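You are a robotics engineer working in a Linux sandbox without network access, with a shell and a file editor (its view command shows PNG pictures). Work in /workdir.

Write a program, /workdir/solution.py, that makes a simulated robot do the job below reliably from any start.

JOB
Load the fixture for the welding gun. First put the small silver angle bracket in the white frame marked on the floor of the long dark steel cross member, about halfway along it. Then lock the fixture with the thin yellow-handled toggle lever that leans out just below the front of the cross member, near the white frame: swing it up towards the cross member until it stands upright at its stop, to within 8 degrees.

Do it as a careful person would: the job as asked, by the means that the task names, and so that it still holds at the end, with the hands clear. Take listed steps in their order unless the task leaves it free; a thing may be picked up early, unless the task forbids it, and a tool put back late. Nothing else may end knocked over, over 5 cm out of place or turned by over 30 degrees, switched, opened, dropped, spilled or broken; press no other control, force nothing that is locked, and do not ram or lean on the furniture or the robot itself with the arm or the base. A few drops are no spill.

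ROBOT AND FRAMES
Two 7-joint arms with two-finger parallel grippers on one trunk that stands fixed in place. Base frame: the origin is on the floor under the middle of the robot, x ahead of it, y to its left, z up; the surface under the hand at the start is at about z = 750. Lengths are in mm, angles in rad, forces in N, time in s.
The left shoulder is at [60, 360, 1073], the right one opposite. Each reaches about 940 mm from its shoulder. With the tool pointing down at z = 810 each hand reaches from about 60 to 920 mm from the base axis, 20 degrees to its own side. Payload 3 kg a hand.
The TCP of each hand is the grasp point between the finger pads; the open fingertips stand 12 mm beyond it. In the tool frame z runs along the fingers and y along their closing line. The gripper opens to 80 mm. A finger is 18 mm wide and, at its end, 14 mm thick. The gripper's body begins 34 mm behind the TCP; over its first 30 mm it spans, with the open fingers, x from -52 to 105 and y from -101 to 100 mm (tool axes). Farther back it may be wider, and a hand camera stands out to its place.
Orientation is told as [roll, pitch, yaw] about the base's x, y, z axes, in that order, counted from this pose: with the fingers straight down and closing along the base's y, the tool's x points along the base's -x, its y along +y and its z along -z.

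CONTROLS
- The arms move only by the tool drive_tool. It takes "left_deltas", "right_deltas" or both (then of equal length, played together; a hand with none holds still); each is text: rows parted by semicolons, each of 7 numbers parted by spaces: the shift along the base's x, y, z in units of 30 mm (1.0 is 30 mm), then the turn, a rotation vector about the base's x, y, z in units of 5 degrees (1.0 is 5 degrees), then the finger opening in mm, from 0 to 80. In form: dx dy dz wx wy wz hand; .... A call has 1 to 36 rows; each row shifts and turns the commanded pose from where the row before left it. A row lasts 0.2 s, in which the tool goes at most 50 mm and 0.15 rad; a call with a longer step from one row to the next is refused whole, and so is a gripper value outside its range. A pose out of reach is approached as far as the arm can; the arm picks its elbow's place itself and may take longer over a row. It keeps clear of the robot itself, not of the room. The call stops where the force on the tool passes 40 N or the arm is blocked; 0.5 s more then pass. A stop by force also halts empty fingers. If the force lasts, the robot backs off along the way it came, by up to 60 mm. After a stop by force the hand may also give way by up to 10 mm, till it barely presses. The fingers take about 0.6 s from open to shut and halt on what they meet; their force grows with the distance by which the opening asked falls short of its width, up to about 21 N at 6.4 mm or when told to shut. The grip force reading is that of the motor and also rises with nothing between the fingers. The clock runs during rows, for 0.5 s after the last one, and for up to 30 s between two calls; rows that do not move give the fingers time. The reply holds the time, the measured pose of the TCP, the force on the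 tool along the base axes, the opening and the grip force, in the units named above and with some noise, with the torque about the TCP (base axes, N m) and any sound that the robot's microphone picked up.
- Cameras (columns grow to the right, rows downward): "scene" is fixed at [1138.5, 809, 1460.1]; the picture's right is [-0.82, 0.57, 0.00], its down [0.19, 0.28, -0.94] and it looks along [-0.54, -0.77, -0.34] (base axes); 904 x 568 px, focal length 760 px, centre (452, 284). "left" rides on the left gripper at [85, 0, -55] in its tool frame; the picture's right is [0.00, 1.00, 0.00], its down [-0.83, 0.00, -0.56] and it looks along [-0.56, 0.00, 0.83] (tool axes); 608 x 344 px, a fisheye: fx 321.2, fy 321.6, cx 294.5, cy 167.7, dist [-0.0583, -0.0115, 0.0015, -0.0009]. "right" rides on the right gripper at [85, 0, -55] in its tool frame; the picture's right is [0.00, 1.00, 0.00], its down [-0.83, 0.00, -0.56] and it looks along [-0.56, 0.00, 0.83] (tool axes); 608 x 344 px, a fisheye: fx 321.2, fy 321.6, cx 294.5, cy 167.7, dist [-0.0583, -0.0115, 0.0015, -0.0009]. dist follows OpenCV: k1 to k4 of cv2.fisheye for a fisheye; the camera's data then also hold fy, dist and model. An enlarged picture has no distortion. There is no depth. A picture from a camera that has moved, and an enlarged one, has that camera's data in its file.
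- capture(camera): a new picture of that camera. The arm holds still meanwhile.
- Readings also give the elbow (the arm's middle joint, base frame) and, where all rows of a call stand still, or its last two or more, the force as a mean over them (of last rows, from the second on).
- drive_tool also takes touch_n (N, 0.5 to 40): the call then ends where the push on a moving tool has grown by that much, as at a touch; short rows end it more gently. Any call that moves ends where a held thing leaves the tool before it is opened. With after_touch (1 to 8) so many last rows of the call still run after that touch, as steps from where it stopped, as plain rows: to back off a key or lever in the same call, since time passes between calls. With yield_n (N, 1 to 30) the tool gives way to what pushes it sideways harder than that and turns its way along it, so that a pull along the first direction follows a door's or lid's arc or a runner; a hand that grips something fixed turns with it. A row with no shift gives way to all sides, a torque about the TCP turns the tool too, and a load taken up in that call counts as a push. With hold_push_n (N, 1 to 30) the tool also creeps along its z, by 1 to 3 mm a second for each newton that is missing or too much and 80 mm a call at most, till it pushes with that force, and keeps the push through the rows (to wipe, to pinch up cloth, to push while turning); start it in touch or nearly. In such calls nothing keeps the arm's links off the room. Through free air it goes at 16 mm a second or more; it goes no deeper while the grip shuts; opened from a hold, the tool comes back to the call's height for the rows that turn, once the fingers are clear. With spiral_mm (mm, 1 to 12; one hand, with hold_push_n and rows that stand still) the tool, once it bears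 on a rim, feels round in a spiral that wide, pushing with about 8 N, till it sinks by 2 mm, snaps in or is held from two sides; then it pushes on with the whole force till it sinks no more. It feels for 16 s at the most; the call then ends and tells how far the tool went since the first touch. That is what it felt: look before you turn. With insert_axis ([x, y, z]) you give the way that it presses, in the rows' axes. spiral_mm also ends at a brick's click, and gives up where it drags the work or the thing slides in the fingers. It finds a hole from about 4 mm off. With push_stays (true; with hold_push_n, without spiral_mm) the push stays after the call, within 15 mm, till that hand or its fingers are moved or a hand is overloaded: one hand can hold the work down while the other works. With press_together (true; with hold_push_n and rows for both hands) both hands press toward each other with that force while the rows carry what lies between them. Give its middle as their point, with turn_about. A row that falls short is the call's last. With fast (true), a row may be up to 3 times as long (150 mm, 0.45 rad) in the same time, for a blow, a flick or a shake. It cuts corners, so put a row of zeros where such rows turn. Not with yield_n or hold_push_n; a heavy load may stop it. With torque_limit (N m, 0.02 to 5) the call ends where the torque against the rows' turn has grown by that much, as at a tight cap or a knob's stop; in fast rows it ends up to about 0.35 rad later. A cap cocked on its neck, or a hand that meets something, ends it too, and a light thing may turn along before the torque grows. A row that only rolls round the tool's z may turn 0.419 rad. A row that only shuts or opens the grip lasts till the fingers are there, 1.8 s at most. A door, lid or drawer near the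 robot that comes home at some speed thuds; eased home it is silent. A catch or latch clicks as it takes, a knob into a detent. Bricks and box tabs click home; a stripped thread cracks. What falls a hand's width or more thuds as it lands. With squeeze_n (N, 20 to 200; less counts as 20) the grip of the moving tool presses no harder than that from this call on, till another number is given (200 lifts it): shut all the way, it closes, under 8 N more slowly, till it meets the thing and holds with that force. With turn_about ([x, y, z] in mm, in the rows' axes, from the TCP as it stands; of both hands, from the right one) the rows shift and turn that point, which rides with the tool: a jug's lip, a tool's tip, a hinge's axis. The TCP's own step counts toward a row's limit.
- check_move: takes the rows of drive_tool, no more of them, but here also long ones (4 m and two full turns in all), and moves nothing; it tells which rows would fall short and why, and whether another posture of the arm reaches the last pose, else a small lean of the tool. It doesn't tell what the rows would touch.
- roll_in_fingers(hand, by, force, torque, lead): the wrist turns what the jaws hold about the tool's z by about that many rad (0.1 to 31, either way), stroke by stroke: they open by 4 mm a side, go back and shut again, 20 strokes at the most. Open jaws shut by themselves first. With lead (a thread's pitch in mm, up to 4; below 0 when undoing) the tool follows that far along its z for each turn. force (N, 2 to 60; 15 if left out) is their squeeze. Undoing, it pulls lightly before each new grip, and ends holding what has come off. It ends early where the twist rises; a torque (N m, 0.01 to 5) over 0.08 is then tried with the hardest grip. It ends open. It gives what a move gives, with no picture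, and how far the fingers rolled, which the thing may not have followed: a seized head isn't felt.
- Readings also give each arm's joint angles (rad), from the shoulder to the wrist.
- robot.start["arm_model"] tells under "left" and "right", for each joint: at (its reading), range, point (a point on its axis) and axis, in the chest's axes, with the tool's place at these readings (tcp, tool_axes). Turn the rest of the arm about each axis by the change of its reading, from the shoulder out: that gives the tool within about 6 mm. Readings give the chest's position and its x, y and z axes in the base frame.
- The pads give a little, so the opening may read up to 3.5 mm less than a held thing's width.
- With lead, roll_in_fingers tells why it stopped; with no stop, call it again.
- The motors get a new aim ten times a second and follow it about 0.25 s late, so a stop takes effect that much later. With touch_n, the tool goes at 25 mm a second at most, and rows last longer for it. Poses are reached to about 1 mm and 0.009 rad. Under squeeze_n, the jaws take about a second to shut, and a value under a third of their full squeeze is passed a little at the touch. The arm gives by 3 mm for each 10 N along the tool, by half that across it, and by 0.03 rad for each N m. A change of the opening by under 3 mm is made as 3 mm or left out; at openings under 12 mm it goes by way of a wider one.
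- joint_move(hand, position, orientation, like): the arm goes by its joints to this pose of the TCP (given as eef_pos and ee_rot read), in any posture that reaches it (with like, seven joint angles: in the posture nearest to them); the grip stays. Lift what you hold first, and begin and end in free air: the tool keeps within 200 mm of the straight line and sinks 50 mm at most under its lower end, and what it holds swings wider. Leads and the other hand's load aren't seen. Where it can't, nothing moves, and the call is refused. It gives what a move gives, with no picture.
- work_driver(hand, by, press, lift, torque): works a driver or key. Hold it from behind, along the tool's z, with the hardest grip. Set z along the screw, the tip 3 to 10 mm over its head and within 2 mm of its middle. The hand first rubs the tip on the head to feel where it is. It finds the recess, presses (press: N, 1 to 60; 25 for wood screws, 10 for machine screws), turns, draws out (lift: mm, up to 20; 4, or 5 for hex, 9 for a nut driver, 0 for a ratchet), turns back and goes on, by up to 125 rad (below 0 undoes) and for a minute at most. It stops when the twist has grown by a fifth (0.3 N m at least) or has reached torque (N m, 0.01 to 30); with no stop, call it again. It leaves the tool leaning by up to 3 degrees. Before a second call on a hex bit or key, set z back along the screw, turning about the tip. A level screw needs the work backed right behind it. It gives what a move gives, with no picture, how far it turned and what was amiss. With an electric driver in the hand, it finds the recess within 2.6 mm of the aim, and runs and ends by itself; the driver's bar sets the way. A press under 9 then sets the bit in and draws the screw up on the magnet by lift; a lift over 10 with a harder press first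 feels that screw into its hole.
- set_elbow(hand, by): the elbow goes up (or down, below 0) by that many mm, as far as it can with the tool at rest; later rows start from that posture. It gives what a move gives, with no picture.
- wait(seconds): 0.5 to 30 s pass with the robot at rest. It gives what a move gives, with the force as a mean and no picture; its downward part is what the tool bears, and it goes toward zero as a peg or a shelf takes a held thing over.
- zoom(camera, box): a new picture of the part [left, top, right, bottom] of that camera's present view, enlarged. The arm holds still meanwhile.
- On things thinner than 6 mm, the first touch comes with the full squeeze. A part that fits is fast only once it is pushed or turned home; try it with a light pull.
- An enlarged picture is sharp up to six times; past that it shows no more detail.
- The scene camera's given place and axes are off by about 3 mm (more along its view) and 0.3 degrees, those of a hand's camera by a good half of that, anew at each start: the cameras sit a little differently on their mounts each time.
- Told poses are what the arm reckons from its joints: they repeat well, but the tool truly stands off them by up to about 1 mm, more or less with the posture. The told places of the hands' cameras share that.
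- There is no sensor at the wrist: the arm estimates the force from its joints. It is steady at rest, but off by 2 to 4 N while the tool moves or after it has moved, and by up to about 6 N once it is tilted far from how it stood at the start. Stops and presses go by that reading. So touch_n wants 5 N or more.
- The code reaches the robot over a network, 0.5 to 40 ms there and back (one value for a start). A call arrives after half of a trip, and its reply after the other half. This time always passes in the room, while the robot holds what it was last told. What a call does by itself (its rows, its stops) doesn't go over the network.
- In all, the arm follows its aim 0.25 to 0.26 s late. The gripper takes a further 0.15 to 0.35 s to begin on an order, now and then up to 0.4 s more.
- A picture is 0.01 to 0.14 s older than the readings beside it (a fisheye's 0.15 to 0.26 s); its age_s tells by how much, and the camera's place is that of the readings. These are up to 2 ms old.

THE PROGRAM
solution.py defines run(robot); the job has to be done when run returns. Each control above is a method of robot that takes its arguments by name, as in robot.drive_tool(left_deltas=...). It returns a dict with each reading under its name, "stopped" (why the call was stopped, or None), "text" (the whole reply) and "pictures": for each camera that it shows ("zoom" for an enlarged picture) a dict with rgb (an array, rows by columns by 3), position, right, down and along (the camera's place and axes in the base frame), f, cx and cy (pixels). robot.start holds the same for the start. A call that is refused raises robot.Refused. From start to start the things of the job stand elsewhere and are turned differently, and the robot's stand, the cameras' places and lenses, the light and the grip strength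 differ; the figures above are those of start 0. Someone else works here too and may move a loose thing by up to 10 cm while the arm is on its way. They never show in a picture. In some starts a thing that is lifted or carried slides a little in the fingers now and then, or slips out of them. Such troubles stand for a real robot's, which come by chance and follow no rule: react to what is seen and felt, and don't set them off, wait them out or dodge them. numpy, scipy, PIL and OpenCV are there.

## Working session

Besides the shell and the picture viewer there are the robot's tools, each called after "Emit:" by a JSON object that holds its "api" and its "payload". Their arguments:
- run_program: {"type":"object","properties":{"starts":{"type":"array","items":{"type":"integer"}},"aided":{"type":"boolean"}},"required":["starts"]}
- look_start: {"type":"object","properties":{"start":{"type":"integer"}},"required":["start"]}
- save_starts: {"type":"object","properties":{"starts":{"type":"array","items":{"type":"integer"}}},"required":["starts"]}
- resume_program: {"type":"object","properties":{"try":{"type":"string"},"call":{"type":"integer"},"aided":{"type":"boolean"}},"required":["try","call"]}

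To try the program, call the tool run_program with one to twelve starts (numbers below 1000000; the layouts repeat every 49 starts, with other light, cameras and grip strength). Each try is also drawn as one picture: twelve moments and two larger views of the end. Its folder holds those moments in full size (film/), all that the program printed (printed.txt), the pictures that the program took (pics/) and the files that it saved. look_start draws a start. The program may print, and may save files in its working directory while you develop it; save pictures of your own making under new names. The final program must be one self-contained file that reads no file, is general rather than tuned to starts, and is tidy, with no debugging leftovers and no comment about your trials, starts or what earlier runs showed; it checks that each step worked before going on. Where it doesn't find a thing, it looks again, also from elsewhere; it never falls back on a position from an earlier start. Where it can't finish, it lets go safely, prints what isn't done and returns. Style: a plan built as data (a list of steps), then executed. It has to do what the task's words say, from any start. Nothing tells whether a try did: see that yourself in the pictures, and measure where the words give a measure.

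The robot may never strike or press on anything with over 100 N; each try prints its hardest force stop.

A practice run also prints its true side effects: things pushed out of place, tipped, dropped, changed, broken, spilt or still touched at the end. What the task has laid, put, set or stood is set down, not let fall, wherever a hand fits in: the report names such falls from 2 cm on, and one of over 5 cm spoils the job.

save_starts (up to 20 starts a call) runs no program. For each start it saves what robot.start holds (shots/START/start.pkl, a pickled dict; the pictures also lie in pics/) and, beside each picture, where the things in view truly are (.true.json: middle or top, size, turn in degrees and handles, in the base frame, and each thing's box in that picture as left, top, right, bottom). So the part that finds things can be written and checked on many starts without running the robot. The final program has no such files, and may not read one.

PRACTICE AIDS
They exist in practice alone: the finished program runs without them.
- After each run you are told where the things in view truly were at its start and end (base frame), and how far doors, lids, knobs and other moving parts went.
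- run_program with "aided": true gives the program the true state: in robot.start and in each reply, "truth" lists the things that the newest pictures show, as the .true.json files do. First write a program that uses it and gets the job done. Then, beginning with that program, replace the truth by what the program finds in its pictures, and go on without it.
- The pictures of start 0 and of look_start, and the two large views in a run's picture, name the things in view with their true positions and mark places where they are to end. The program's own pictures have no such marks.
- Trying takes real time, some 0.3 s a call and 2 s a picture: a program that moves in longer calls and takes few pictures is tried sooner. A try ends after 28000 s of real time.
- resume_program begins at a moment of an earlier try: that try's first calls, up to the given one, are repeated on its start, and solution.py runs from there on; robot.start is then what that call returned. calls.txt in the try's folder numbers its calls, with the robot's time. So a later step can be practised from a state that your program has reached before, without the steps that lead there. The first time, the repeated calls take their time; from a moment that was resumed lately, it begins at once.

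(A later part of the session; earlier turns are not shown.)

```bash
cd /workdir && cat src/g_job.py
```

```text
# ---------------------------------------------------------------- the job

GOOD_FIT, FAIR_SCORE, SURE_SCORE = 0.5, 60, 95
PLACE_TOLERANCE, TURN_TOLERANCE, LEVER_TOLERANCE = 4.0, 6.0, 5.0
PLACING_TILTS = range(46, 29, -1)
TABLE_END = 645.0


def above(pose, height):
    return shift(z=height) @ pose


def middle(bracket):
    return carry(bracket, BRACKET_MIDDLE)


class Job:
    """What is known of the scene, and the steps of the work."""

    def __init__(self, robot):
        self.arms = {side: Arm(robot, side) for side in ("left", "right")}
        self.arm = None
        self.frame = self.bracket = self.lever = None
        self.table = self.first_table = None
        self.grip = self.held = None
        self.failed_picks = []
        self.lookouts = deque([(390, 130), (470, -80), (470, 340), (560, 130)])

    # ---- places and clearances

    def survey_pose(self, x=390, y=130, z=1230):
        return tool_pose((x, y * self.arm.sign, z), 26)

    def staging_pose(self):
        return tool_pose((490, 140 * self.arm.sign, 950), 42)

    def gate_pose(self):
        """Between the table and the fixture, higher than either."""
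        return tool_pose((560, 0.8 * self.frame[1, 3], 1180), 45)

    def over_member_pose(self):
        return self.frame @ tool_pose((-58, 0, 135), 54)

    def in_member(self, point):
        return carry(inverse(self.frame), point)[0] > -80

    def bracket_in_member(self):
        return self.in_member(middle(self.bracket))

    def fixture_room(self, points):
        x, y, z = carry(inverse(self.frame), points).T
        return (z - fixture_height(x, y)).min()

    def hand_room(self, tool, opening):
        """The hand's clearance from the fixture at this pose; there is none where the arm does not reach."""
        return self.fixture_room(carry(tool, hand_shape(opening).points)) if self.arm.reaches(tool) else -np.inf

    def awkwardness(self, tool, opening):
        """A cost for working with the hand at this pose; infinite where it cannot."""
        lean, spin = self.arm.lean_and_spin(tool)
        if np.linalg.norm(lean) > 58 or not -112 < spin < 232 or not self.arm.reaches(tool):
            return np.inf
        hand = carry(tool, hand_shape(opening).points)
        if hand[:, 2].min() < TABLE_Z + 1 or self.fixture_room(hand) < 0.5:
            return np.inf
        cramped = max(0.0, 200 - np.linalg.norm(self.arm.wrist(tool)[:2])) / 20
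        tight = max(0.0, 6 - (hand[:, 2] - self.table.height(hand)).min()) / 2
        return np.sum((lean / 30 + 0.6 * Y) ** 2) + abs(spin - 150) / 120 + cramped ** 2 + min(tight ** 2, 10 + tight)

    def placing_pose(self, held):
        """The tool's pose that sets the bracket, held like this, most nearly flat in the frame, and its cost."""
        for lean in np.arange(2, 34, 0.5):
            tool = self.frame @ on_its_toe(lean) @ inverse(held)
            if self.arm.reaches(tool):
                room = self.hand_room(tool, 72)
                return tool, lean / 2 + 1.5 * max(0, 6 - room) if room > 0.5 else np.inf
        return None, np.inf

    # ---- moving about

    def retreat(self):
        """Lift the hand clear of whatever it is working on and bring it over the table."""
        arm, pose = self.arm, self.arm.pose
        if pose[0, 3] < TABLE_END or pose[2, 3] < 900:
            lifted = above(pose, max(0, 900 - pose[2, 3]))
            return arm.steer(lifted, shift(min(0, 560 - pose[0, 3])) @ lifted, stride=20)
        if self.frame is None:
            return arm.steer(self.survey_pose())
        rise = max(0, 80 + (self.frame - pose)[2, 3])
        if self.in_member(pose[:3, 3]):
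            arm.steer(shift(-0.3 * rise, 0, rise) @ pose, stride=15)
            arm.steer(self.over_member_pose())
        else:
            arm.steer(shift(-min(rise, 70), 0, rise) @ pose, stride=20)
        return arm.steer(self.gate_pose())

    def go_up(self, pose):
        """Go to a pose high over the table, by a straight way if the arm can, and ease its posture."""
        self.retreat()
        if self.arm.can_move(pose):
            self.arm.steer(pose)
        if self.arm.pose[0, 3] > TABLE_END + 60 or self.arm.pose[2, 3] < 850:
            raise Setback("the hand cannot get clear")
        self.arm.unwind(pose)

    def make_way(self, *poses):
        """Get ready to go through these poses at the fixture; wound-up joints are eased over the table."""
        gate = [self.gate_pose()] if self.arm.pose[0, 3] < TABLE_END else []
        if not self.arm.can_move(*gate, *poses):
            self.go_up(self.survey_pose())
        if self.arm.pose[0, 3] < TABLE_END and gap(self.arm.pose, self.gate_pose())[0] > 10:
            self.arm.move(self.gate_pose(), within=25)

    # ---- the white frame

    def find_frame(self):
        for side, x, y in (("left", 720, 280), ("right", 720, 280), ("left", 740, 60), ("right", 740, 60),
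                           ("left", 740, 480), ("right", 740, 480)):
            self.take_arm(side)
            self.arm.move(tool_pose((x, y * self.arm.sign, 1290), 70), within=25)
            aim = np.array([x + 240, y * self.arm.sign, 1050])
            poses = [at(aim + z * Z, np.eye(4)) for z in range(-60, 61, 15)]
            fit = search(FRAME, poses, [self.arm.look_at(aim, 500)], (120, 230), keep=5, free=LEVEL)
            if fit.share > GOOD_FIT:
                fit = refine(FRAME, fit.pose, [self.arm.look_at(fit.pose[:3, 3], 170)], free=LEVEL)
            self.arm.move(self.survey_pose(), within=25)
            if fit.share > GOOD_FIT:
                self.frame = fit.pose
                return self.take_arm("left" if self.frame[1, 3] > 0 else "right")
        raise Setback("the white frame was not found")

    def take_arm(self, side):
        """Park the other arm and bring this one over the table."""
        if self.arm is not self.arms[side]:
            self.arm, other = self.arms[side], self.arms["right" if side == "left" else "left"]
            other.move(at((380, 450 * other.sign, 1330), other.pose), within=60)
            self.arm.unwind(self.survey_pose())

    # ---- finding the bracket

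    def find_bracket(self):
        """Look from one place after another; if a sighting led nowhere, the next one is from elsewhere."""
        if self.pinching():
            raise Setback("the bracket could not be set down")
        self.arm.grip(72)
        looks = [partial(self.look_on_table, *place) for place in self.lookouts]
        if self.bracket is not None:
            looks.insert(0 if self.bracket_in_member() else 2, self.look_in_member)
        for look in looks:
            fit = look()
            if fit.share > GOOD_FIT and fit.score > FAIR_SCORE:
                if self.bracket is not None and gap(fit.pose, self.bracket)[0] < 6:
                    self.lookouts.rotate(-1)
                self.bracket = fit.pose
                return
        raise Setback("the bracket was not found")

    def look_at_spot(self, spot):
        return grey_only(self.arm.look_at(spot + 15 * Z, 130), spot)

    def sight_bracket(self, spots):
        """The spot that looks most like the bracket, with the view of it."""
        views, sightings = {}, []
        for find in (find_resting, find_leaning):
            for i, spot in enumerate(spots):
                views[i] = views.get(i) or self.look_at_spot(spot)
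                sightings.append((find([views[i]], spot).score, i))
                if sightings[-1][0] > SURE_SCORE:
                    return spot, views[i]
        return spots[max(sightings)[1]], views[max(sightings)[1]]

    def look_on_table(self, x, y):
        """Survey the table from high up, then fix the bracket's pose with a second view from beside it."""
        self.go_up(self.survey_pose(x, y))
        self.table = TableMap(self.arm.look())
        self.first_table = self.first_table or self.table
        spot, view = self.sight_bracket(list(self.table.grey_spots(self.first_table)))
        aside = spot[1] + (110 if spot[1] > self.arm.pose[1, 3] else -110)
        self.arm.steer(tool_pose((np.clip(spot[0], 400, 540), np.clip(aside, -330, 330), 1060), 26))
        views = [view, self.look_at_spot(spot)]
        fit = find_resting(views, spot)
        if fit.score < SURE_SCORE:
            fit = best_of([fit, find_leaning(views, spot)])
        self.table.measure_heights(fit.pose)
        return fit

    def look_in_member(self):
        self.make_way(self.over_member_pose())
        views = []
        for side in (-40, 40):
            self.arm.move(shift(y=side) @ self.over_member_pose(), within=15)
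            views.append(self.arm.look_at(self.frame[:3, 3], 300))
        return find_resting(views, self.frame[:3, 3], (54, 120))

    def track(self):
        """Look at the bracket from where the hand is; it has to be about where it was."""
        view = self.arm.look_at(middle(self.bracket), 110)
        fit = search(BRACKET, [self.bracket], [view], (10, 10), 2.0)
        fit = best_of([fit, *(refine(BRACKET, above(self.bracket, z), [view]) for z in (0, -4, 4))])
        distance, angle = gap(fit.pose, self.bracket)
        if fit.share < GOOD_FIT or distance > 14 or angle > 10:
            raise Mishap("the bracket is not where it was")
        self.bracket = fit.pose

    # ---- picking it up

    def fetch_bracket(self):
        """Take the bracket in the placing grip; if it lies badly for that, first bring it to lie better."""
        for _ in range(8):
            self.find_bracket()
            if self.pick_for_placing():
                return
            if not (self.draw_nearer(8) or self.stand_afresh() or self.drag_clear() or self.draw_nearer(0)):
                raise Setback("the hand cannot get at the bracket")
        raise Setback("the bracket would not come to lie within reach of the placing grip")

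    def pick_cost(self, grip):
        tool = self.bracket @ grip.tool
        retries = sum(distance < 15 and angle < 25 for distance, angle in (gap(tool, p) for p in self.failed_picks))
        return self.awkwardness(tool, grip.width + SPARE_OPENING) + 4 * retries + grip.cost

    def ways_in(self, tool):
        """Ways from where the hand is down to just above the tool pose."""
        if self.in_member(tool[:3, 3]):
            # Higher up the arm reaches less far: the hand stands back or, close to the wall, leans more.
            back = np.clip(self.bracket_from_frame()[0][:, 0].min() + 62, 0, 15)
            return [[at(tool[:3, 3] + (-back, 0, 50), turn(Y, (back - 15) / 3) @ tool)]]
        descent = [above(tool, 120), above(tool, 55)]
        return [descent, [self.staging_pose(), *descent], [shift(-90, 0, 160) @ tool, descent[-1]]]

    def ways_out(self, tool, onward):
        """Ways from just above the tool pose that end with the poses onward."""
        if self.in_member(tool[:3, 3]):
            via = [] if self.in_member(onward[0][:3, 3]) else [self.over_member_pose(), self.gate_pose()]
            return [[*via, *onward]]
        firsts = above(tool, 70), above(tool, 120), self.staging_pose(), shift(-90, 0, 100) @ tool
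        return [[first, *onward] for first in firsts]

    def passable(self, opening, *poses):
        """Whether the arm can go through the poses with the hand clear of the fixture all the way."""
        hand = hand_shape(opening).points
        path = (self.arm.between(start, end, share)
                for start, end in zip([self.arm.pose, *poses], poses) for share in np.linspace(0.1, 1, 10))
        return all(self.fixture_room(carry(pose, hand)) > 0 for pose in path) and self.arm.can_move(*poses)

    def route(self, grip, *onwards):
        """The first ways to the grip and on along one of the onwards that the arm can take, or None."""
        tool, opening = self.bracket @ grip.tool, grip.width + SPARE_OPENING
        for way_in in self.ways_in(tool):
            if self.passable(opening, *way_in, tool):
                for way_out in (way for onward in onwards for way in self.ways_out(tool, onward)):
                    if self.passable(opening, *way_in, tool, way_in[-1], *way_out):
                        return way_in, way_out
        return None

    def ways_on(self, grip):
        """Ways towards the frame: straight within the member, else up to the gate's height over bare table."""
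        if self.bracket_in_member():
            return [[shift(-10, 0, 35) @ self.placing_pose(inverse(grip.tool))[0]]]
        spots = [*self.table.free_spots(self.staging_pose()[:2, 3]), self.staging_pose()[:3, 3]]
        return [[tool_pose((x, y, z), 42) for z in (920, 1180)] for x, y, _ in spots]

    def pick_for_placing(self):
        """Take the bracket in the placing grip and lift it; tells whether there was a way."""
        if self.bracket[2, 2] < 0.9:
            return False
        grips = [placing_grip(tilt) for tilt in PLACING_TILTS]
        placing = np.array([self.placing_pose(inverse(grip.tool))[1] for grip in grips])
        costs = placing + [self.pick_cost(grip) for grip in grips]
        usable = [i for i in np.argsort(costs) if costs[i] < placing.min() + 12]
        for i in usable[:9:2]:
            route = self.route(grips[i], *self.ways_on(grips[i]))
            if route:
                self.pick(grips[i], route[0])
                self.carry_along(*route[1])
                return True
        return False

    def releases(self, grip):
        """Tool poses over bare table at which to let the bracket go, with their costs, best first."""
        options = []
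        for spot in self.table.free_spots(self.staging_pose()[:2, 3]):
            for attitude, cost in releases_for(grip):
                for yaw in range(-150, 181, 30):
                    tool = lying(turn(Z, yaw) @ attitude, spot) @ grip.tool
                    total = cost + min(abs(yaw) / 15, 5) + self.awkwardness(tool, grip.width + SPARE_OPENING)
                    if np.isfinite(total):
                        options.append((total, tool))
        return sorted(options, key=lambda option: option[0])

    def stand_afresh(self):
        """Take the bracket in any grip and set it down on the bare table; tells whether there was a way."""
        picks = [(self.pick_cost(grip), grip) for grip in all_grips() if releases_for(grip)]
        picks.sort(key=lambda pick: pick[0] + min(cost for _, cost in releases_for(pick[1])))
        plans = [(cost + more, grip, release)
                 for cost, grip in picks[:40] if np.isfinite(cost) for more, release in self.releases(grip)[:2]]
        for _, grip, release in sorted(plans, key=lambda plan: plan[0])[:40]:
            route = self.route(grip, [above(release, 70), above(release, 15), release])
            if route:
                self.pick(grip, route[0])
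                self.carry_along(*route[1][:-1])
                self.set_down(release)
                return True
        return False

    def drag_clear(self):
        """Pinch the bracket's top, however it is turned, and drag it away from the fixture's foot."""
        pull, points = shift(-75), carry(self.bracket, BRACKET.points)
        x, y, _ = points[points[:, 2] > points[:, 2].mean()].mean(0)
        if not 560 < x < TABLE_END + 50:
            return False
        tools = [tool_pose((x - short, y, TABLE_Z + z), tilt, spin)
                 for short in (0, 8, 16) for z in (22, 30) for spin in (0, 180) for tilt in range(10, 56, 5)]
        costs = [self.awkwardness(tool, 80) + self.awkwardness(pull @ tool, 80) + x - tool[0, 3] for tool in tools]
        return any(self.drag([shift(-90, 0, 160) @ tools[i], above(tools[i], 50)], tools[i], pull @ tools[i])
                   for i in np.argsort(costs) if np.isfinite(costs[i]))

    def bracket_from_frame(self):
        """The bracket's edge points and the middle of its top, in the frame's own axes."""
        points = carry(inverse(self.frame) @ self.bracket, BRACKET.points)
        return points, points[points[:, 2] > points[:, 2].max() - 12].mean(0)

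    def top_pinches(self):
        """Tool poses that take the top of the bracket in the member between the pads, best first."""
        points, top = self.bracket_from_frame()
        misses = sum(np.linalg.norm(pose[:3, 3] - carry(self.frame, top)) < 25 for pose in self.failed_picks)
        options = []
        for x, z, tilt in product(range(-30, 7, 2), range(-14, 13, 2), range(20, 67, 2)):
            tool = tool_pose(top + (x, 0, z), tilt)
            local = carry(inverse(tool), points)
            bite = np.clip(np.minimum(9 - np.abs(local[:, 0]), 12 - np.abs(local[:, 2])), 0, 4).sum()
            room = self.hand_room(self.frame @ tool, 80) if bite > 8 else 0
            if room > 1 and not hand_shape(80).contains(local):
                options.append((tilt / 10 - min(room, 5 - 2 * misses) - min(bite, 200) / 20, self.frame @ tool))
        return [tool for _, tool in sorted(options, key=lambda option: option[0])] if misses < 5 else []

    def draw_nearer(self, least):
        """In the member, draw the bracket to the dip in the near wall, where the hand can get lower."""
        points, (x, y, _) = self.bracket_from_frame()
        pull = self.frame[:3, :3] @ (min(max(-60 - points[:, 0].min(), -22 - x), 0), np.clip(y, -25, 0) - y, 0)
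        if not self.bracket_in_member() or np.linalg.norm(pull) < least:
            return False
        for tool in self.top_pinches()[:20]:
            ends = [shift(*pull) @ tool @ shift(z=7) @ turn(Y, -pitch) @ shift(z=-7) for pitch in range(0, 31, 2)]
            ends = [end for end in ends if self.hand_room(end, 80) > 4]
            if ends and self.drag([shift(-15, 0, 50) @ tool], tool, ends[0]):
                return True
        return False

    def drag(self, way_in, tool, end):
        """Shut the fingers at the tool pose, slide what they hold to the end pose and let go, if there is a way."""
        arm = self.arm
        if not self.passable(80, *way_in, tool, end):
            return False
        self.failed_picks.append(tool)
        arm.grip(80)
        arm.move(*way_in)
        arm.feel(tool, 9)
        arm.grip(0)
        arm.feel(end @ inverse(tool) @ arm.pose, 15)
        arm.grip(80)
        arm.move(way_in[-1] @ inverse(tool) @ arm.pose, stride=15)
        return True

    def pick(self, grip, way_in):
        arm = self.arm
        self.failed_picks.append(self.bracket @ grip.tool)
        arm.grip(grip.width + SPARE_OPENING)
        arm.move(*way_in)
        self.track()
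        tool = self.bracket @ grip.tool
        arm.move(arm.between(tool, way_in[-1], 0.64), stride=15)
        if arm.feel(tool, 9):
            raise Setback("the fingers met something on their way down to the bracket")
        arm.move(tool)
        self.track()
        arm.move(self.bracket @ grip.tool)
        arm.grip(0)
        self.grip, self.held = grip, inverse(arm.pose) @ self.bracket
        if not self.holding():
            self.let_go()
            raise Setback("the fingers did not close on the bracket")
        self.failed_picks.clear()
        self.carry_along(way_in[-1], stride=15)

    def pinching(self):
        """Whether anything is between the shut fingers."""
        return self.grip is not None and self.arm.opening > 0.5

    def holding(self):
        return self.pinching() and -6 < self.arm.opening - self.grip.width < 9

    def carry_along(self, *poses, stride=35):
        try:
            self.arm.move(*poses, stride=stride)
        except Setback:
            self.arm.grip(0)
            if self.holding():
                raise
        self.bracket = self.arm.pose @ self.held
        if not self.holding():
            raise Mishap("the bracket slipped in or out of the fingers")

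    def let_go(self):
        self.arm.grip(min(max(self.grip.width, self.arm.opening) + SPARE_OPENING, 80))
        self.grip = None

    def set_down(self, tool):
        """Lower the bracket until it touches, then open the fingers."""
        self.arm.feel(above(tool, -3), 6, stride=2)
        self.let_go()

    def put_aside(self):
        """Get the hand free and clear; a bracket that is still in it is set down on the table."""
        if self.pinching():
            self.retreat()
            for _, release in self.releases(self.grip._replace(tool=inverse(self.held)))[:20]:
                if self.arm.can_move(above(release, 100), release):
                    self.arm.move(above(release, 100), above(release, 50), stride=35, within=15)
                    self.set_down(release)
                    break
        if not self.pinching():
            self.grip = None
        self.go_up(self.survey_pose())

    # ---- setting it in the frame

    def measure_held(self, view):
        """See how the bracket sits in the fingers now; it may have turned or slid there."""
        tool = self.arm.pose
        pads = tool @ shift(z=5)
        guesses = [pads @ turn(Y, angle) @ inverse(pads) @ tool @ self.held for angle in range(-30, 31, 2)]
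        fit = search(BRACKET, guesses, [view], (7.5, 1.5), 1.5, keep=10)
        if fit.share < GOOD_FIT - 0.1:
            raise Setback("the bracket cannot be made out in the fingers")
        self.bracket, self.held = fit.pose, inverse(tool) @ fit.pose

    def aim(self):
        tool, cost = self.placing_pose(self.held)
        if np.isinf(cost):
            raise Setback("the bracket sits badly in the fingers")
        return tool

    def carry_to_frame(self):
        if self.bracket_in_member():
            return
        self.make_way(self.over_member_pose(), above(self.aim(), 35), self.aim())
        self.carry_along(self.over_member_pose())
        self.measure_held(self.arm.look_at(middle(self.bracket), 100))
        fit = refine(FRAME, self.frame, [self.arm.look_at(self.frame[:3, 3], 170)], free=LEVEL)
        if fit.share < GOOD_FIT:
            raise Setback("the white frame cannot be made out from close by")
        self.frame = fit.pose

    def set_in_frame(self):
        self.carry_along(shift(-10, 0, 35) @ self.aim(), stride=20)
        for height in (14, 5):
            self.carry_along(above(self.aim(), height), stride=8)
            self.measure_held(self.arm.look_at(middle(self.bracket), 100))
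        self.carry_along(above(self.aim(), 3), stride=8)
        self.set_down(self.aim())
        self.arm.move(shift(-15, 0, 50) @ self.arm.pose, stride=15)

    def check_bracket(self):
        stand = self.frame @ tool_pose((-25, 0, 90), 54)
        if not self.in_member(self.arm.pose[:3, 3]):
            self.make_way(self.over_member_pose(), stand)
            self.arm.move(self.over_member_pose(), stand, within=15)
        guesses = [self.frame @ turn(Z, yaw) for yaw in (-10, 0, 10)]
        fit = search(BRACKET, guesses, [self.arm.look_at(self.frame[:3, 3], 150)], (12, 12), 2.0, free=SLIDING)
        offset = inverse(self.frame) @ fit.pose
        foot = carry(offset, BRACKET.corners)[:, :2]
        if fit.share < GOOD_FIT or np.any((foot < np.min(OUTLINE, 0)) | (foot > np.max(OUTLINE, 0))):
            raise Setback("the bracket does not sit in the frame")
        self.bracket = fit.pose
        askew = np.abs(offset[:2, 3]).max() > PLACE_TOLERANCE or abs(heading(offset)) > TURN_TOLERANCE
        if askew and self.top_pinches():
            raise Setback("the bracket stands on the frame's line")

    # ---- the lever

    def lever_angle(self):
        handle = (inverse(self.frame) @ self.lever)[:3, 2]
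        return np.degrees(np.arctan2(-handle[0], handle[2]))

    def pivot(self):
        """The lever's pivot, in the fixture's attitude; until it is seen, where such a fixture has it."""
        return at(carry(self.frame, LEVER_FROM_FRAME) if self.lever is None else self.lever[:3, 3], self.frame)

    def lever_hand(self, point, tilt):
        """The hand at a point from the pivot, turned out of the arm's own plane so that the wrist stays bent."""
        aside = self.arm.sign * (self.arm.shoulder - self.pivot()[:3, 3])[1]
        yaw = self.arm.sign * np.interp(aside, (40, 140), (10, 0))
        return self.pivot() @ at(point, turn(Z, yaw) @ tool_pose((0, 0, 0), tilt))

    def behind_handle(self, angle, distance):
        """The fingertips at this distance behind the handle's axis, when the lever leans by the angle."""
        return self.lever_hand(carry(turn(Y, -angle), (-distance, 0, 58)), 65) @ shift(-7, 0, -10)

    def find_lever(self):
        pivot = self.pivot()
        for back, height, extent in ((125, 165, 40), (160, 200, 120)):
            stands = [self.lever_hand((-back, side * self.arm.sign, height), 55) for side in (80, -80)]
            self.make_way(*stands)
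            views = []
            for stand in stands:
                self.arm.move(stand, within=25)
                views.append(yellow_only(self.arm.look_at(carry(pivot, (-20, 0, 30)), 110 + 2 * extent)))
            poses = [above(pivot, z) @ turn(Y, -angle) for z in range(-24, 25, 8) for angle in range(0, 80, 10)]
            fit = search(HANDLE, poses, views, (extent, extent), 4.0, free=(1, 1, 1, 0, 1, 0))
            if fit.share > GOOD_FIT:
                self.lever = fit.pose
                return
        raise Setback("the lever was not found")

    def swing_lever(self):
        """Push the handle round its pivot with the tips of the shut fingers."""
        start = self.behind_handle(self.lever_angle(), 14)
        way_in = [shift(-45, 0, 50) @ start, start @ shift(z=-30)]
        arc = [self.behind_handle(angle, 7) for angle in np.linspace(max(self.lever_angle() - 10, 0), 0, 4)]
        self.make_way(*way_in, start, *arc)
        self.arm.grip(0)
        self.arm.move(*way_in, stride=30)
        if self.arm.feel(start, 10):
            raise Setback("the fingers met something on their way to the lever")
        for pose in arc:
            if self.arm.feel(pose, 15):
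                break
        self.arm.move(shift(-70, 0, 50) @ self.arm.pose, stride=20, within=25)
        self.arm.grip(72)

    def check_lever(self):
        self.find_lever()
        if abs(self.lever_angle()) > LEVER_TOLERANCE:
            raise Setback(f"the lever still leans by {self.lever_angle():.0f} degrees")

    def clear_hands(self):
        self.retreat()
        if self.arm.pose[0, 3] > TABLE_END + 60:
            raise Setback("the hand is still near the fixture")


# Each step: what it is for, how it is done, the step to go back to if it fails, and how often.
Step = namedtuple("Step", "aim action back_to retries")
PLAN = [
    Step("find the white frame", Job.find_frame, Job.find_frame, 1),
    Step("pick up the bracket", Job.fetch_bracket, Job.fetch_bracket, 6),
    Step("carry the bracket to the cross member", Job.carry_to_frame, Job.fetch_bracket, 6),
    Step("set the bracket in the white frame", Job.set_in_frame, Job.check_bracket, 3),
    Step("see that the bracket sits in the frame", Job.check_bracket, Job.fetch_bracket, 12),
    Step("find the lever", Job.find_lever, Job.find_lever, 1),
    Step("swing the lever upright", Job.swing_lever, Job.find_lever, 2),
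    Step("see that the lever stands upright", Job.check_lever, Job.find_lever, 2),
    Step("take the hands clear", Job.clear_hands, Job.clear_hands, 1),
]
MISHAPS_BORNE = 30


def attempt(job, action, refused):
    """Do the action; returns what went wrong, or None."""
    try:
        action(job)
    except (Setback, refused) as trouble:
        return trouble
    return None


def run(robot):
    job, actions = Job(robot), [step.action for step in PLAN]
    retries, mishaps, index = [step.retries for step in PLAN], 0, 0
    while index < len(PLAN):
        step = PLAN[index]
        trouble = attempt(job, step.action, robot.Refused)
        if trouble is None:
            index += 1
            continue
        print(f"Could not {step.aim}: {trouble}")
        attempt(job, Job.put_aside, robot.Refused)
        if isinstance(trouble, Mishap) and mishaps < MISHAPS_BORNE:
            mishaps += 1
        elif retries[index] > 0:
            retries[index] -= 1
        else:
            print("Not done: " + "; ".join(step.aim for step in PLAN[index:]))
            return
        index = actions.index(step.back_to)
    print("The bracket is in the white frame and the lever is locked.")
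```

```bash
cd /workdir && cat src/a_core.py src/b_models.py src/e_arm.py src/f_grips.py
```

```text
"""Load the welding fixture: set the angle bracket in the white frame, then lock the toggle lever.

Lengths are in mm and angles in degrees. A pose is a 4 x 4 matrix in the base frame.
"""
from collections import deque, namedtuple
from functools import lru_cache, partial
from itertools import product

import cv2
import numpy as np
from scipy.spatial.transform import Rotation

# ---------------------------------------------------------------- geometry

X, Y, Z = np.eye(3)
EDGE_SPACING = 2.5


def shift(x=0.0, y=0.0, z=0.0):
    pose = np.eye(4)
    pose[:3, 3] = x, y, z
    return pose


def turn(axis, angle):
    pose = np.eye(4)
    pose[:3, :3] = Rotation.from_rotvec(np.radians(angle) * np.asarray(axis, float)).as_matrix()
    return pose


def at(point, pose):
    """The pose with its origin put at the point."""
    pose = pose.copy()
    pose[:3, 3] = point
    return pose


def carry(pose, points):
    return np.asarray(points, float) @ pose[:3, :3].T + pose[:3, 3]


def inverse(pose):
    return np.linalg.inv(pose)


def heading(pose):
    return np.degrees(np.arctan2(-pose[0, 1], pose[1, 1]))


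def gap(a, b):
    """Distance and angle between two poses."""
    angle = Rotation.from_matrix(a[:3, :3] @ b[:3, :3].T).magnitude()
    return np.linalg.norm(a[:3, 3] - b[:3, 3]), np.degrees(angle)


def unit(v):
    return v / (np.linalg.norm(v, axis=-1, keepdims=True) + 1e-9)


class Shape:
    """Convex prisms and painted lines, with points spread along their edges."""

    def __init__(self, prisms=(), lines=()):
        self.solids, edges = [], list(lines)
        for base, rise in prisms:
            base, rise = np.array(base, float), np.array(rise, float)
            ahead = np.roll(base, -1, axis=0)
            edges += [*zip(base, ahead), *zip(base + rise, ahead + rise), *zip(base, base + rise)]
            normals = unit(np.vstack([np.cross(ahead - base, rise), rise, rise]))
            anchors = np.vstack([base, base[0], base[0] + rise])
            normals *= np.sign(np.sum(normals * (anchors - base.mean(0) - rise / 2), 1))[:, None]
            self.solids.append((normals, np.sum(normals * anchors, 1)))
        self.corners = np.array(edges, float).reshape(-1, 3)
        points, steps = [], []
        for a, b in np.array(edges, float):
            n = int(round(np.linalg.norm(b - a) / EDGE_SPACING))
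            if n > 1:
                points += [a + (b - a) * (i + 0.5) / n for i in range(n)]
                steps += [(b - a) / n] * n
        self.points, self.steps = np.array(points), np.array(steps)

    def hides(self, points, eye):
        """Which points lie behind a solid as seen from the eye, all in the shape's own frame."""
        hidden = np.zeros(len(points), bool)
        for normals, offsets in self.solids:
            rate = (eye - points) @ normals.T + 1e-9
            crossing = (offsets - 0.1 - points @ normals.T) / rate
            enter = np.where(rate < 0, crossing, 0).max(1)
            hidden |= enter < np.where(rate > 0, crossing, 1).min(1)
        return hidden

    def contains(self, points):
        return any(np.all(points @ normals.T < offsets, axis=1).any() for normals, offsets in self.solids)


def box(xs, ys, zs):
    base = [(xs[0], ys[0]), (xs[1], ys[0]), (xs[1], ys[1]), (xs[0], ys[1])]
    return [(x, y, zs[0]) for x, y in base], (0, 0, zs[1] - zs[0])


def loop(points):
    return list(zip(points, np.roll(points, -1, axis=0)))


def circle(radius, corners):
    angles = np.linspace(0, 2 * np.pi, corners, endpoint=False)
    return radius * np.c_[np.cos(angles), np.sin(angles)]


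# ---------------------------------------------------------------- what the things look like

TABLE_Z = 750.0

# The bracket's origin is the middle of its foot's underside; x runs from the toe to the upright.
FOOT = [(20.1, -25), (20.1, 25), (-16, 25), (-22, 19.3), (-22, -19.3), (-16, -25)]
UPRIGHT = [(-25, 0), (25, 0), (25, 34), (16, 44), (-16, 44), (-25, 34)]
BRACKET = Shape(
    prisms=[([(x, y, 0) for x, y in FOOT], 1.9 * Z),
            ([(20.1, y, z) for y, z in UPRIGHT], 1.9 * X),
            ([(20.1, y, 28 + z) for y, z in circle(7.5, 6)], -7 * X)],
    lines=[line for x in (13.1, 22) for line in loop([(x, y, 28 + z) for y, z in circle(4, 6)])])
BRACKET_MIDDLE = np.array([8.0, 0.0, 14.0])
RESTING = [np.eye(4), turn(Y, 90), turn(X, 90), turn(X, -90), turn(Y, -135)]
LEGS_SWAPPED = shift(22) @ turn(unit(Z - X), 180) @ shift(-22)

# The frame's origin is where the bracket's origin belongs; its thick bar marks the upright's side.
OUTLINE = [(-28, -31), (34, -31), (34, 31), (-28, 31)]
FRAME = Shape(lines=[line for outline in (
    OUTLINE,
    [(-25.5, -28.5), (26.5, -28.5), (26.5, 28.5), (-25.5, 28.5)],
    *(circle(radius, 14) + (0, side) for radius in (11.2, 14) for side in (-50, 50)),
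) for line in loop([(x, y, 0) for x, y in outline])])

# The lever's origin is its pivot; z runs along the handle and y along the pivot's axis.
HANDLE = Shape([box((-5.5, 5.5), (-7.5, 7.5), (20, 68))])
LEVER_FROM_FRAME = np.array([-165.0, -105.0, -90.0])


def fixture_height(x, y):
    """Upper bound of the fixture in the frame's own axes: posts, clamps, then the member."""
    wall = np.where((y > -79) & (y < 51), 33.0, 49.0)
    floor = np.where((y > -135) & (y < 150), 0.0, 150.0)
    return np.select([x < -288, x < -258, x < -88, x < -70, x < 70], [-np.inf, -120.0, -20.0, wall, floor], 60.0)


DOWN = np.diag([-1.0, 1.0, -1.0, 1.0])
CAMERA_MOUNT = [box((20, 105), (-25, 25), (-75, -34)), box((-52, -20), (-17, 17), (-82, -46))]
WRIST = [box((-42, 42), (-42, 42), (-270, -110))]


@lru_cache(maxsize=None)
def hand_shape(opening, whole=True):
    """Fingers and palm in the tool's frame; whole adds the camera mount and the wrist."""
    parts = [box((-21, 21), (-101, 101), (-110, -34))]
    for side in (-1, 1):
        inner = opening / 2
        parts.append(box((-9, 9), (side * inner, side * (inner + 14)), (-12, 12)))
        link = [(inner, -12), (inner + 14, -8), (inner + 38, -34), (inner + 14, -34)]
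        parts.append(([(-9, side * y, z) for y, z in link], 18 * X))
    return Shape(parts + (CAMERA_MOUNT + WRIST if whole else []))


# ---------------------------------------------------------------- the arms

class Setback(Exception):
    """A step did not work out."""


class Mishap(Setback):
    """The bracket slipped or was moved; the way of doing the step was not at fault."""


def tool_pose(point, tilt=0.0, spin=180.0):
    """Fingers leaning forward by the tilt; at a spin of 180 the camera is on their far side."""
    return at(point, turn(Y, -tilt) @ turn(Z, spin) @ DOWN)


class Arm:
    """One arm with its gripper and its camera."""

    WRIST_BACK, WRIST_ASIDE, STRETCH = 207.0, 88.0, 717.0
    EASY_POSTURE = [0.4, -0.7, 0.3, 2.4, -0.4, 1.2, -2.3]

    def __init__(self, robot, side):
        self.robot, self.side, self.sign = robot, side, 1 if side == "left" else -1
        self.reading, self.asked = robot.start, 80.0
        self.shoulder = np.add(robot.start["chest position"], robot.start["arm_model"][side]["point"][0])
        self.first_view, self.first_pose = View(robot.start["pictures"][side]), self.pose

    @property
    def pose(self):
        pose = shift(*self.reading[self.side + "_eef_pos"])
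        pose[:3, :3] = Rotation.from_euler("xyz", self.reading[self.side + "_ee_rot"]).as_matrix()
        return pose @ DOWN

    @property
    def opening(self):
        return self.reading[self.side + "_opening"]

    def wrist(self, tool):
        """From the shoulder to the point on the tool's axis that the wrist joint circles."""
        return tool[:3, 3] - self.WRIST_BACK * tool[:3, 2] - self.shoulder

    def reaches(self, tool):
        x, y, z = self.wrist(tool) @ tool[:3, :3]
        return np.hypot(z, np.hypot(x, y) - self.WRIST_ASIDE) <= self.STRETCH

    def lean_and_spin(self, tool):
        """The tool's lean from straight down (a rotation vector) and its spin, inward, from -120 to 240."""
        lean = unit(np.cross(-Z, tool[:3, 2])) * np.degrees(np.arccos(np.clip(-tool[2, 2], -1, 1)))
        spin = -self.sign * heading(turn(-lean, 1) @ tool @ DOWN)
        return lean, (spin + 120) % 360 - 120

    def between(self, start, end, share):
        """The pose at a share of the way from start to end, going round the way that the wrist can."""
        lean, spin = (a + share * (b - a) for a, b in zip(self.lean_and_spin(start), self.lean_and_spin(end)))
        return at((start + share * (end - start))[:3, 3], turn(lean, 1) @ turn(Z, -self.sign * spin) @ DOWN)

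    def swing(self, start, end):
        """Poses that lead from start to end with no long spin between them."""
        spin = abs(self.lean_and_spin(end)[1] - self.lean_and_spin(start)[1])
        parts = int(np.ceil(spin / 60)) if gap(start, end)[1] > 15 else 1
        return [self.between(start, end, part / parts) for part in range(1, parts)] + [end]

    def rows(self, poses, stride, angle):
        rows, last = [], self.pose
        for goal in poses:
            for pose in self.swing(last, goal):
                step = (pose - last)[:3, 3]
                spin = Rotation.from_matrix(pose[:3, :3] @ last[:3, :3].T).as_rotvec(degrees=True)
                n = int(np.ceil(max(np.linalg.norm(step) / stride, np.linalg.norm(spin) / angle, 1)))
                rows += [" ".join(f"{v:.4f}" for v in (*step / n / 30, *spin / n / 5, self.asked))] * n
                last = pose
        return rows

    def still(self, count):
        return [f"0 0 0 0 0 0 {self.asked}"] * count

    def drive(self, rows, **options):
        """Play the rows; returns why the arm stopped, if it did."""
        for first in range(0, len(rows), 36):
            deltas = {self.side + "_deltas": ";".join(rows[first:first + 36])}
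            self.reading = self.robot.drive_tool(**deltas, **options)
            if self.reading["stopped"]:
                break
        return self.reading["stopped"]

    def can_move(self, *poses):
        deltas = {self.side + "_deltas": ";".join(self.rows(poses, 1000, 90))}
        try:
            return "fall short" not in self.robot.check_move(**deltas)["text"]
        except self.robot.Refused:
            return False

    def steer(self, *poses, stride=45.0):
        """Go through the poses in free air as far as the arm can, and come to rest."""
        return self.drive(self.rows(poses, stride, 8) + self.still(3))

    def move(self, *poses, stride=45.0, within=6.0):
        """Go through the poses in free air; the hand has to arrive at the last."""
        stopped = self.steer(*poses, stride=stride)
        distance, angle = gap(self.pose, poses[-1])
        if stopped or distance > within or angle > within:
            raise Setback(stopped or f"the {self.side} hand fell short of its aim")

    def unwind(self, pose):
        """Go to a pose in free air by the joints, into a posture far from their limits."""
        angles = Rotation.from_matrix((pose @ DOWN)[:3, :3]).as_euler("xyz")
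        self.reading = self.robot.joint_move(hand=self.side, position=pose[:3, 3].tolist(),
                                             orientation=angles.tolist(), like=self.EASY_POSTURE)
        self.move(pose)

    def feel(self, pose, force, stride=4.0):
        """Go slowly towards the pose; tells whether the hand touched something on the way."""
        return bool(self.drive(self.rows([pose], stride, 2), touch_n=force))

    def grip(self, opening):
        self.asked = float(opening)
        self.drive(self.still(7))

    def view(self, picture):
        return View(picture, (self.pose, hand_shape(round(max(self.opening, 0)), whole=False)))

    def look(self):
        return self.view(self.robot.capture(camera=self.side)["pictures"][self.side])

    def look_at(self, point, width):
        """An enlarged picture of a field of about this width round the point."""
        point, size = carry(self.first_pose @ inverse(self.pose), point), self.first_view.size
        half = np.clip(width / 2 * self.first_view.pixels_per_mm(point), 51, size.min() / 2)
        middle = np.clip(self.first_view.project(point), half, size - half)
        field = [int(v) for v in (*(middle - half), *(middle + half))]
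        return self.view(self.robot.zoom(camera=self.side, box=field)["pictures"]["zoom"])


# ---------------------------------------------------------------- ways to hold the bracket

Grip = namedtuple("Grip", "tool width cost")
SPARE_OPENING = 22
UPRIGHT_SIDES = np.array([21.0, 0.0, 34.5])
CONTACTS = [(UPRIGHT_SIDES, Y, 50), ((-11, 0, 1), Y, 50), ((17, 0, 5), Y, 50),
            ((21, 20, 24), X, 2), ((21, -20, 24), X, 2)]


def make_grip(contact, attitude, width, depth):
    """The fingertips reach past the contact by the depth; the tool is given in the bracket's frame."""
    return Grip(at(contact, attitude) @ shift(z=depth - 12), width, 1.5 * (depth < 12) + 3 * (width < 10))


def placing_grip(tilt):
    """High on the upright's sides with the hand leaning back, so that it clears the member's wall."""
    return make_grip(UPRIGHT_SIDES, tool_pose((0, 0, 0), tilt), 50, 7)


@lru_cache(maxsize=None)
def all_grips():
    grips = [make_grip(contact, turn(axis, angle) @ turn(Z, spin + 90 * axis[0]) @ DOWN, width, depth)
             for contact, axis, width in CONTACTS
             for angle in range(0, 360, 10) for spin in (0, 180) for depth in (7, 12)]
    return [grip for grip in grips if not any(
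        hand_shape(grip.width + spare).contains(carry(inverse(grip.tool), BRACKET.points))
        for spare in (1, SPARE_OPENING))]


def on_its_toe(lean):
    """The bracket in the frame with its heel raised, set forward by what it slides back as it settles."""
    slide = 0.2 * lean
    return shift(slide - 22) @ turn(Y, -lean) @ shift(22)


# Attitudes to let the bracket go in, with their costs: it settles on its foot or, failing that, on its back.
RELEASES = [
    *((turn(Y, lean), cost) for lean, cost in ((0, 0), (14, 1), (24, 2), (30, 3.5), (-15, 1), (-30, 3), (-45, 8))),
    *((turn(X, lean), cost) for lean, cost in ((15, 1.5), (-15, 1.5), (28, 4), (-28, 4))),
    *((turn(Y, lean), cost) for lean, cost in ((-58, 12), (90, 9), (75, 10), (110, 11), (130, 14))),
]


def releases_for(grip):
    """Those of the attitudes at which the fingers point far enough down."""
    return [(attitude, cost) for attitude, cost in RELEASES if (attitude @ grip.tool)[2, 2] < -0.53]
```

```bash
cd /workdir && cat src/z_dev.py p9.py p10.py p11.py last.sh; ls runs | tail -20
```

```text
# ======== practice-only logging ========
import pickle, time, functools, traceback
_LOG = open('log.txt', 'w'); _S = {'truth': {}, 't': 0, 'job': None, 'views': []}
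def _log(*a): _LOG.write('%6.1f ' % _S['t'] + ' '.join(str(x) for x in a) + '\n'); _LOG.flush()
def _d(p): return '%s t%.1f y%.1f' % (carry(p, [0, 0, 22]).round(1).tolist(), np.degrees(np.arccos(np.clip(p[2, 2], -1, 1))), (heading(p) + 90) % 360 - 180)
def _tb():
    t = _S['truth'].get('reinforcing bracket'); return t and '%s t%s y%s' % (t['centre'], t['tilt'], t['yaw'])
def _tool(p):
    l, s = Arm.lean_and_spin(type('A', (), {'sign': -1}), p); return '%s lean%s spin%.0f' % (p[:3, 3].round(0).tolist(), l[:2].round(0).tolist(), s)
class _Spy:
    def __init__(s, r): s._r = r; s.start = r.start; s.Refused = r.Refused
    def __getattr__(s, n):
        def f(**k):
            o = getattr(s._r, n)(**k); _S['t'] = o.get('t', _S['t'])
            if n in ('zoom', 'capture'):
                for t in o.get('truth', []): _S['truth'][t['name']] = t
            if n == 'check_move':
                _S['checks'] = _S.get('checks', 0) + 1
                if 'fall short' in o['text']: _log('  check:', o['text'][:150])
            if o.get('stopped'): _log('  stop:', o['stopped'][:90])
            return o
        return f
def _wrap(cls, name, after):
    f = getattr(cls, name)
    @functools.wraps(f)
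    def g(self, *a, **k):
        r = f(self, *a, **k); after(self, r, *a); return r
    setattr(cls, name, g)
def _keep(self, view, *a):
    _S['views'].append(dict(t=_S['t'], rgb=view.rgb, cam=(view.eye, view.axes, view.focal, view.centre, view.fisheye), tool=self.pose, opening=self.opening, truth=dict(_S['truth']), aim=a))
_wrap(Arm, 'look_at', _keep); _wrap(Arm, 'look', _keep)
_shares = []
_refine0, _search0 = refine, search
def refine(*a, **k):
    f = _refine0(*a, **k); _shares.append(f); return f
def search(shape, *a, **k):
    f = _search0(shape, *a, **k); _log('  search', {id(FRAME): 'frame', id(HANDLE): 'handle', id(BRACKET): 'bracket'}[id(shape)], len(a[0]), len(a[1]), _d(f.pose), '%.2f %.0f' % (f.share, f.score)); return f
_wrap(Job, 'find_bracket', lambda j, r: _log('found', _d(j.bracket), '| true', _tb()))
_wrap(Job, 'track', lambda j, r, *a: _log('track', _d(j.bracket), '%.2f' % max(_shares[-5:], key=lambda f: f.score).share, '| true', _tb()))
_wrap(Job, 'measure_held', lambda j, r, *a: _log('held', _d(j.bracket), '%.2f' % _shares[-1].share, '| true', _tb(), 'cost %.1f' % j.placing_pose(j.held)[1], 'th0 %.1f' % np.degrees(np.arctan2(j.held[2, 0], -j.held[2, 2])), 'o', j.arm.opening))
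_wrap(Job, 'route', lambda j, r, g, *a: r and _log('route', _tool(j.bracket @ g.tool), 'w', g.width, '->', _tool(r[1][-1]), len(r[0]), len(r[1]), 'cost %.1f' % j.pick_cost(g)))
_wrap(Job, 'set_down', lambda j, r, t: _log('let go', _tool(j.arm.pose), 'aim', t[:3, 3].round(1).tolist()))
_wrap(Job, 'find_lever', lambda j, r: _log('lever', j.lever[:3, 3].round(1), '%.1f' % j.lever_angle(), '| true', (lambda t: t and (t['pivot'], t['now']))(_S['truth'].get('yellow toggle lever'))))
_attempt0 = attempt
def attempt(job, action, refused):
    t0 = time.time(); n = len(_shares); r = _attempt0(job, action, refused)
    extra = ''
    if action.__name__ in ('find_frame', 'carry_to_frame') and job.frame is not None: extra = '%s y%.1f %.2f' % (job.frame[:3, 3].round(1), heading(job.frame), _shares[-1].share)
    if r and len(_shares) > n: extra += ' last fit %s %.2f | true %s' % (_d(_shares[-1].pose), _shares[-1].share, _tb())
    _log('==', action.__name__, r or 'ok', extra, job.arm and np.round(job.arm.reading[job.arm.side + '_joint angles'], 1).tolist(), '(%.0fs real)' % (time.time() - t0)); return r
_run0 = run
def run(robot):
    try: _run0(_Spy(robot))
    except Exception: _log(traceback.format_exc()); raise
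    finally: pickle.dump(_S['views'], open('views.pkl', 'wb'))
_move0 = Arm.move
def _move(self, *poses, **k):
    try: return _move0(self, *poses, **k)
    except Setback as e:
        _log('  move failed', _tool(self.pose), 'aim', _tool(poses[-1]), self.reading[self.side + '_joint angles']); raise
Arm.move = _move
_tla = tell_legs_apart
def tell_legs_apart(fit, views, floor):
    f = _tla(fit, views, floor); _log('  legs', _d(f.pose), '%.2f %.0f' % (f.share, f.score)); return f
_wrap(Job, 'drag_clear', lambda j, r: _log('slid', r, _tool(j.arm.pose)))

def run(robot):
    robot = _Spy(robot)
    try: _stress(robot)
    except Exception: _log(traceback.format_exc()); raise
_wrap(Job, 'drag', lambda j, r, w, t, e: r and _log('   dragged', _tool(t), '->', _tool(e), 'now', _tool(j.arm.pose)))
def _where(job):
    _S['truth'].pop('reinforcing bracket', None); job.arm.robot.capture(camera=job.arm.side); return _tb()
def _plan(job, robot, first, last):
    actions = [s.action for s in PLAN]; index = actions.index(first); troubles = []
    while index <= actions.index(last):
        step = PLAN[index]; t = attempt(job, step.action, robot.Refused)
        if t is None: index += 1; continue
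        troubles.append('slip' if isinstance(t, Mishap) else str(t)[-28:]); attempt(job, Job.put_aside, robot.Refused)
        if len([t for t in troubles if t != 'slip' and 'sit in' not in t]) > 2 or len(troubles) > 12: return False, troubles
        index = actions.index(step.back_to)
    return True, troubles
def _stress(robot):
    job = Job(robot); rng = np.random.default_rng(int(abs(robot.start['left_eef_pos'][0] * 10)) + SEED)
    job.find_frame(); arm = job.arm
    for cycle in range(N):
        ok, tr = _plan(job, robot, Job.fetch_bracket, Job.carry_to_frame)
        if cycle: _log('## take out', ok, tr)
        if not ok: return
        path = [job.over_member_pose(), shift(-10, 0, 35) @ job.aim(), above(job.aim(), 8)]
        u = rng.uniform(*RANGE); k = int(u); here = arm.between(path[k], path[k + 1], u - k)
        arm.steer(*path[:k + 1], here)
        arm.asked = 72.0
        arm.drive(arm.still(2) + arm.rows([arm.between(here, path[k + 1], min(1, 15 / gap(here, path[k + 1])[0]))], 8, 8) + arm.still(4)); job.grip = None
        job.bracket = arm.pose @ job.held; job.failed_picks.clear()
        attempt(job, Job.put_aside, robot.Refused); land = _where(job); t0 = _S['t']
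        ok, tr = _plan(job, robot, Job.check_bracket, Job.check_bracket)
        _log('##', cycle, 'u %.2f' % u, land, 'ok' if ok else 'FAILED', '%.0fs' % (_S['t'] - t0), tr, _where(job))
        if not ok: return
        job.failed_picks.clear()
SEED, N, RANGE = 1, 4, (0.3, 1.7)
_wrap(Job, 'drag', lambda j, r, w, t, e: r and _log('   dragged', _tool(t), '->', _tool(e), 'now', _tool(j.arm.pose)))
_wrap(Job, 'drag', lambda j, r, w, t, e: r and _log('   dragged', _tool(t), '->', _tool(e), 'now', _tool(j.arm.pose)))
def _resume(job):
    job.look_on_table(390, 130); job.bracket = job.frame.copy(); job.go_up(job.survey_pose())
PLAN.insert(1, Step('resume', _resume, _resume, 0))
_run1 = run
def run(robot):
    pics = {s: robot.capture(camera=s)['pictures'][s] for s in ('left', 'right')}
    robot.start = dict(robot.start, pictures=pics, arm_model={s: {'point': [[60, 360 * g, 0]]} for s, g in (('left', 1), ('right', -1))})
    _run1(robot)
def _frame(job):
    job.frame = shift(971, 220, 1042); job.take_arm('left')
PLAN[0] = Step('frame', _frame, _frame, 0)
#!/bin/bash
# last.sh RUN [maxlines] [grep -v pattern]
for d in $(ls -d runs/$1_*); do echo "== $d"; grep -v -E "${3:-^$}" $d/log.txt | cut -c1-175 | head -${2:-30}; done
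041_start3331
041_start3386
041_start3441
041_start3496
041_start3551
041_start3606
042_start3056
042_start3221
042_start3276
042_start3551
043_start1967
043_start3166
043_start3386
044_start3166
045_start3386
046_start3166
047_start3386
048_start3166
049_start1967
050_start3386
```

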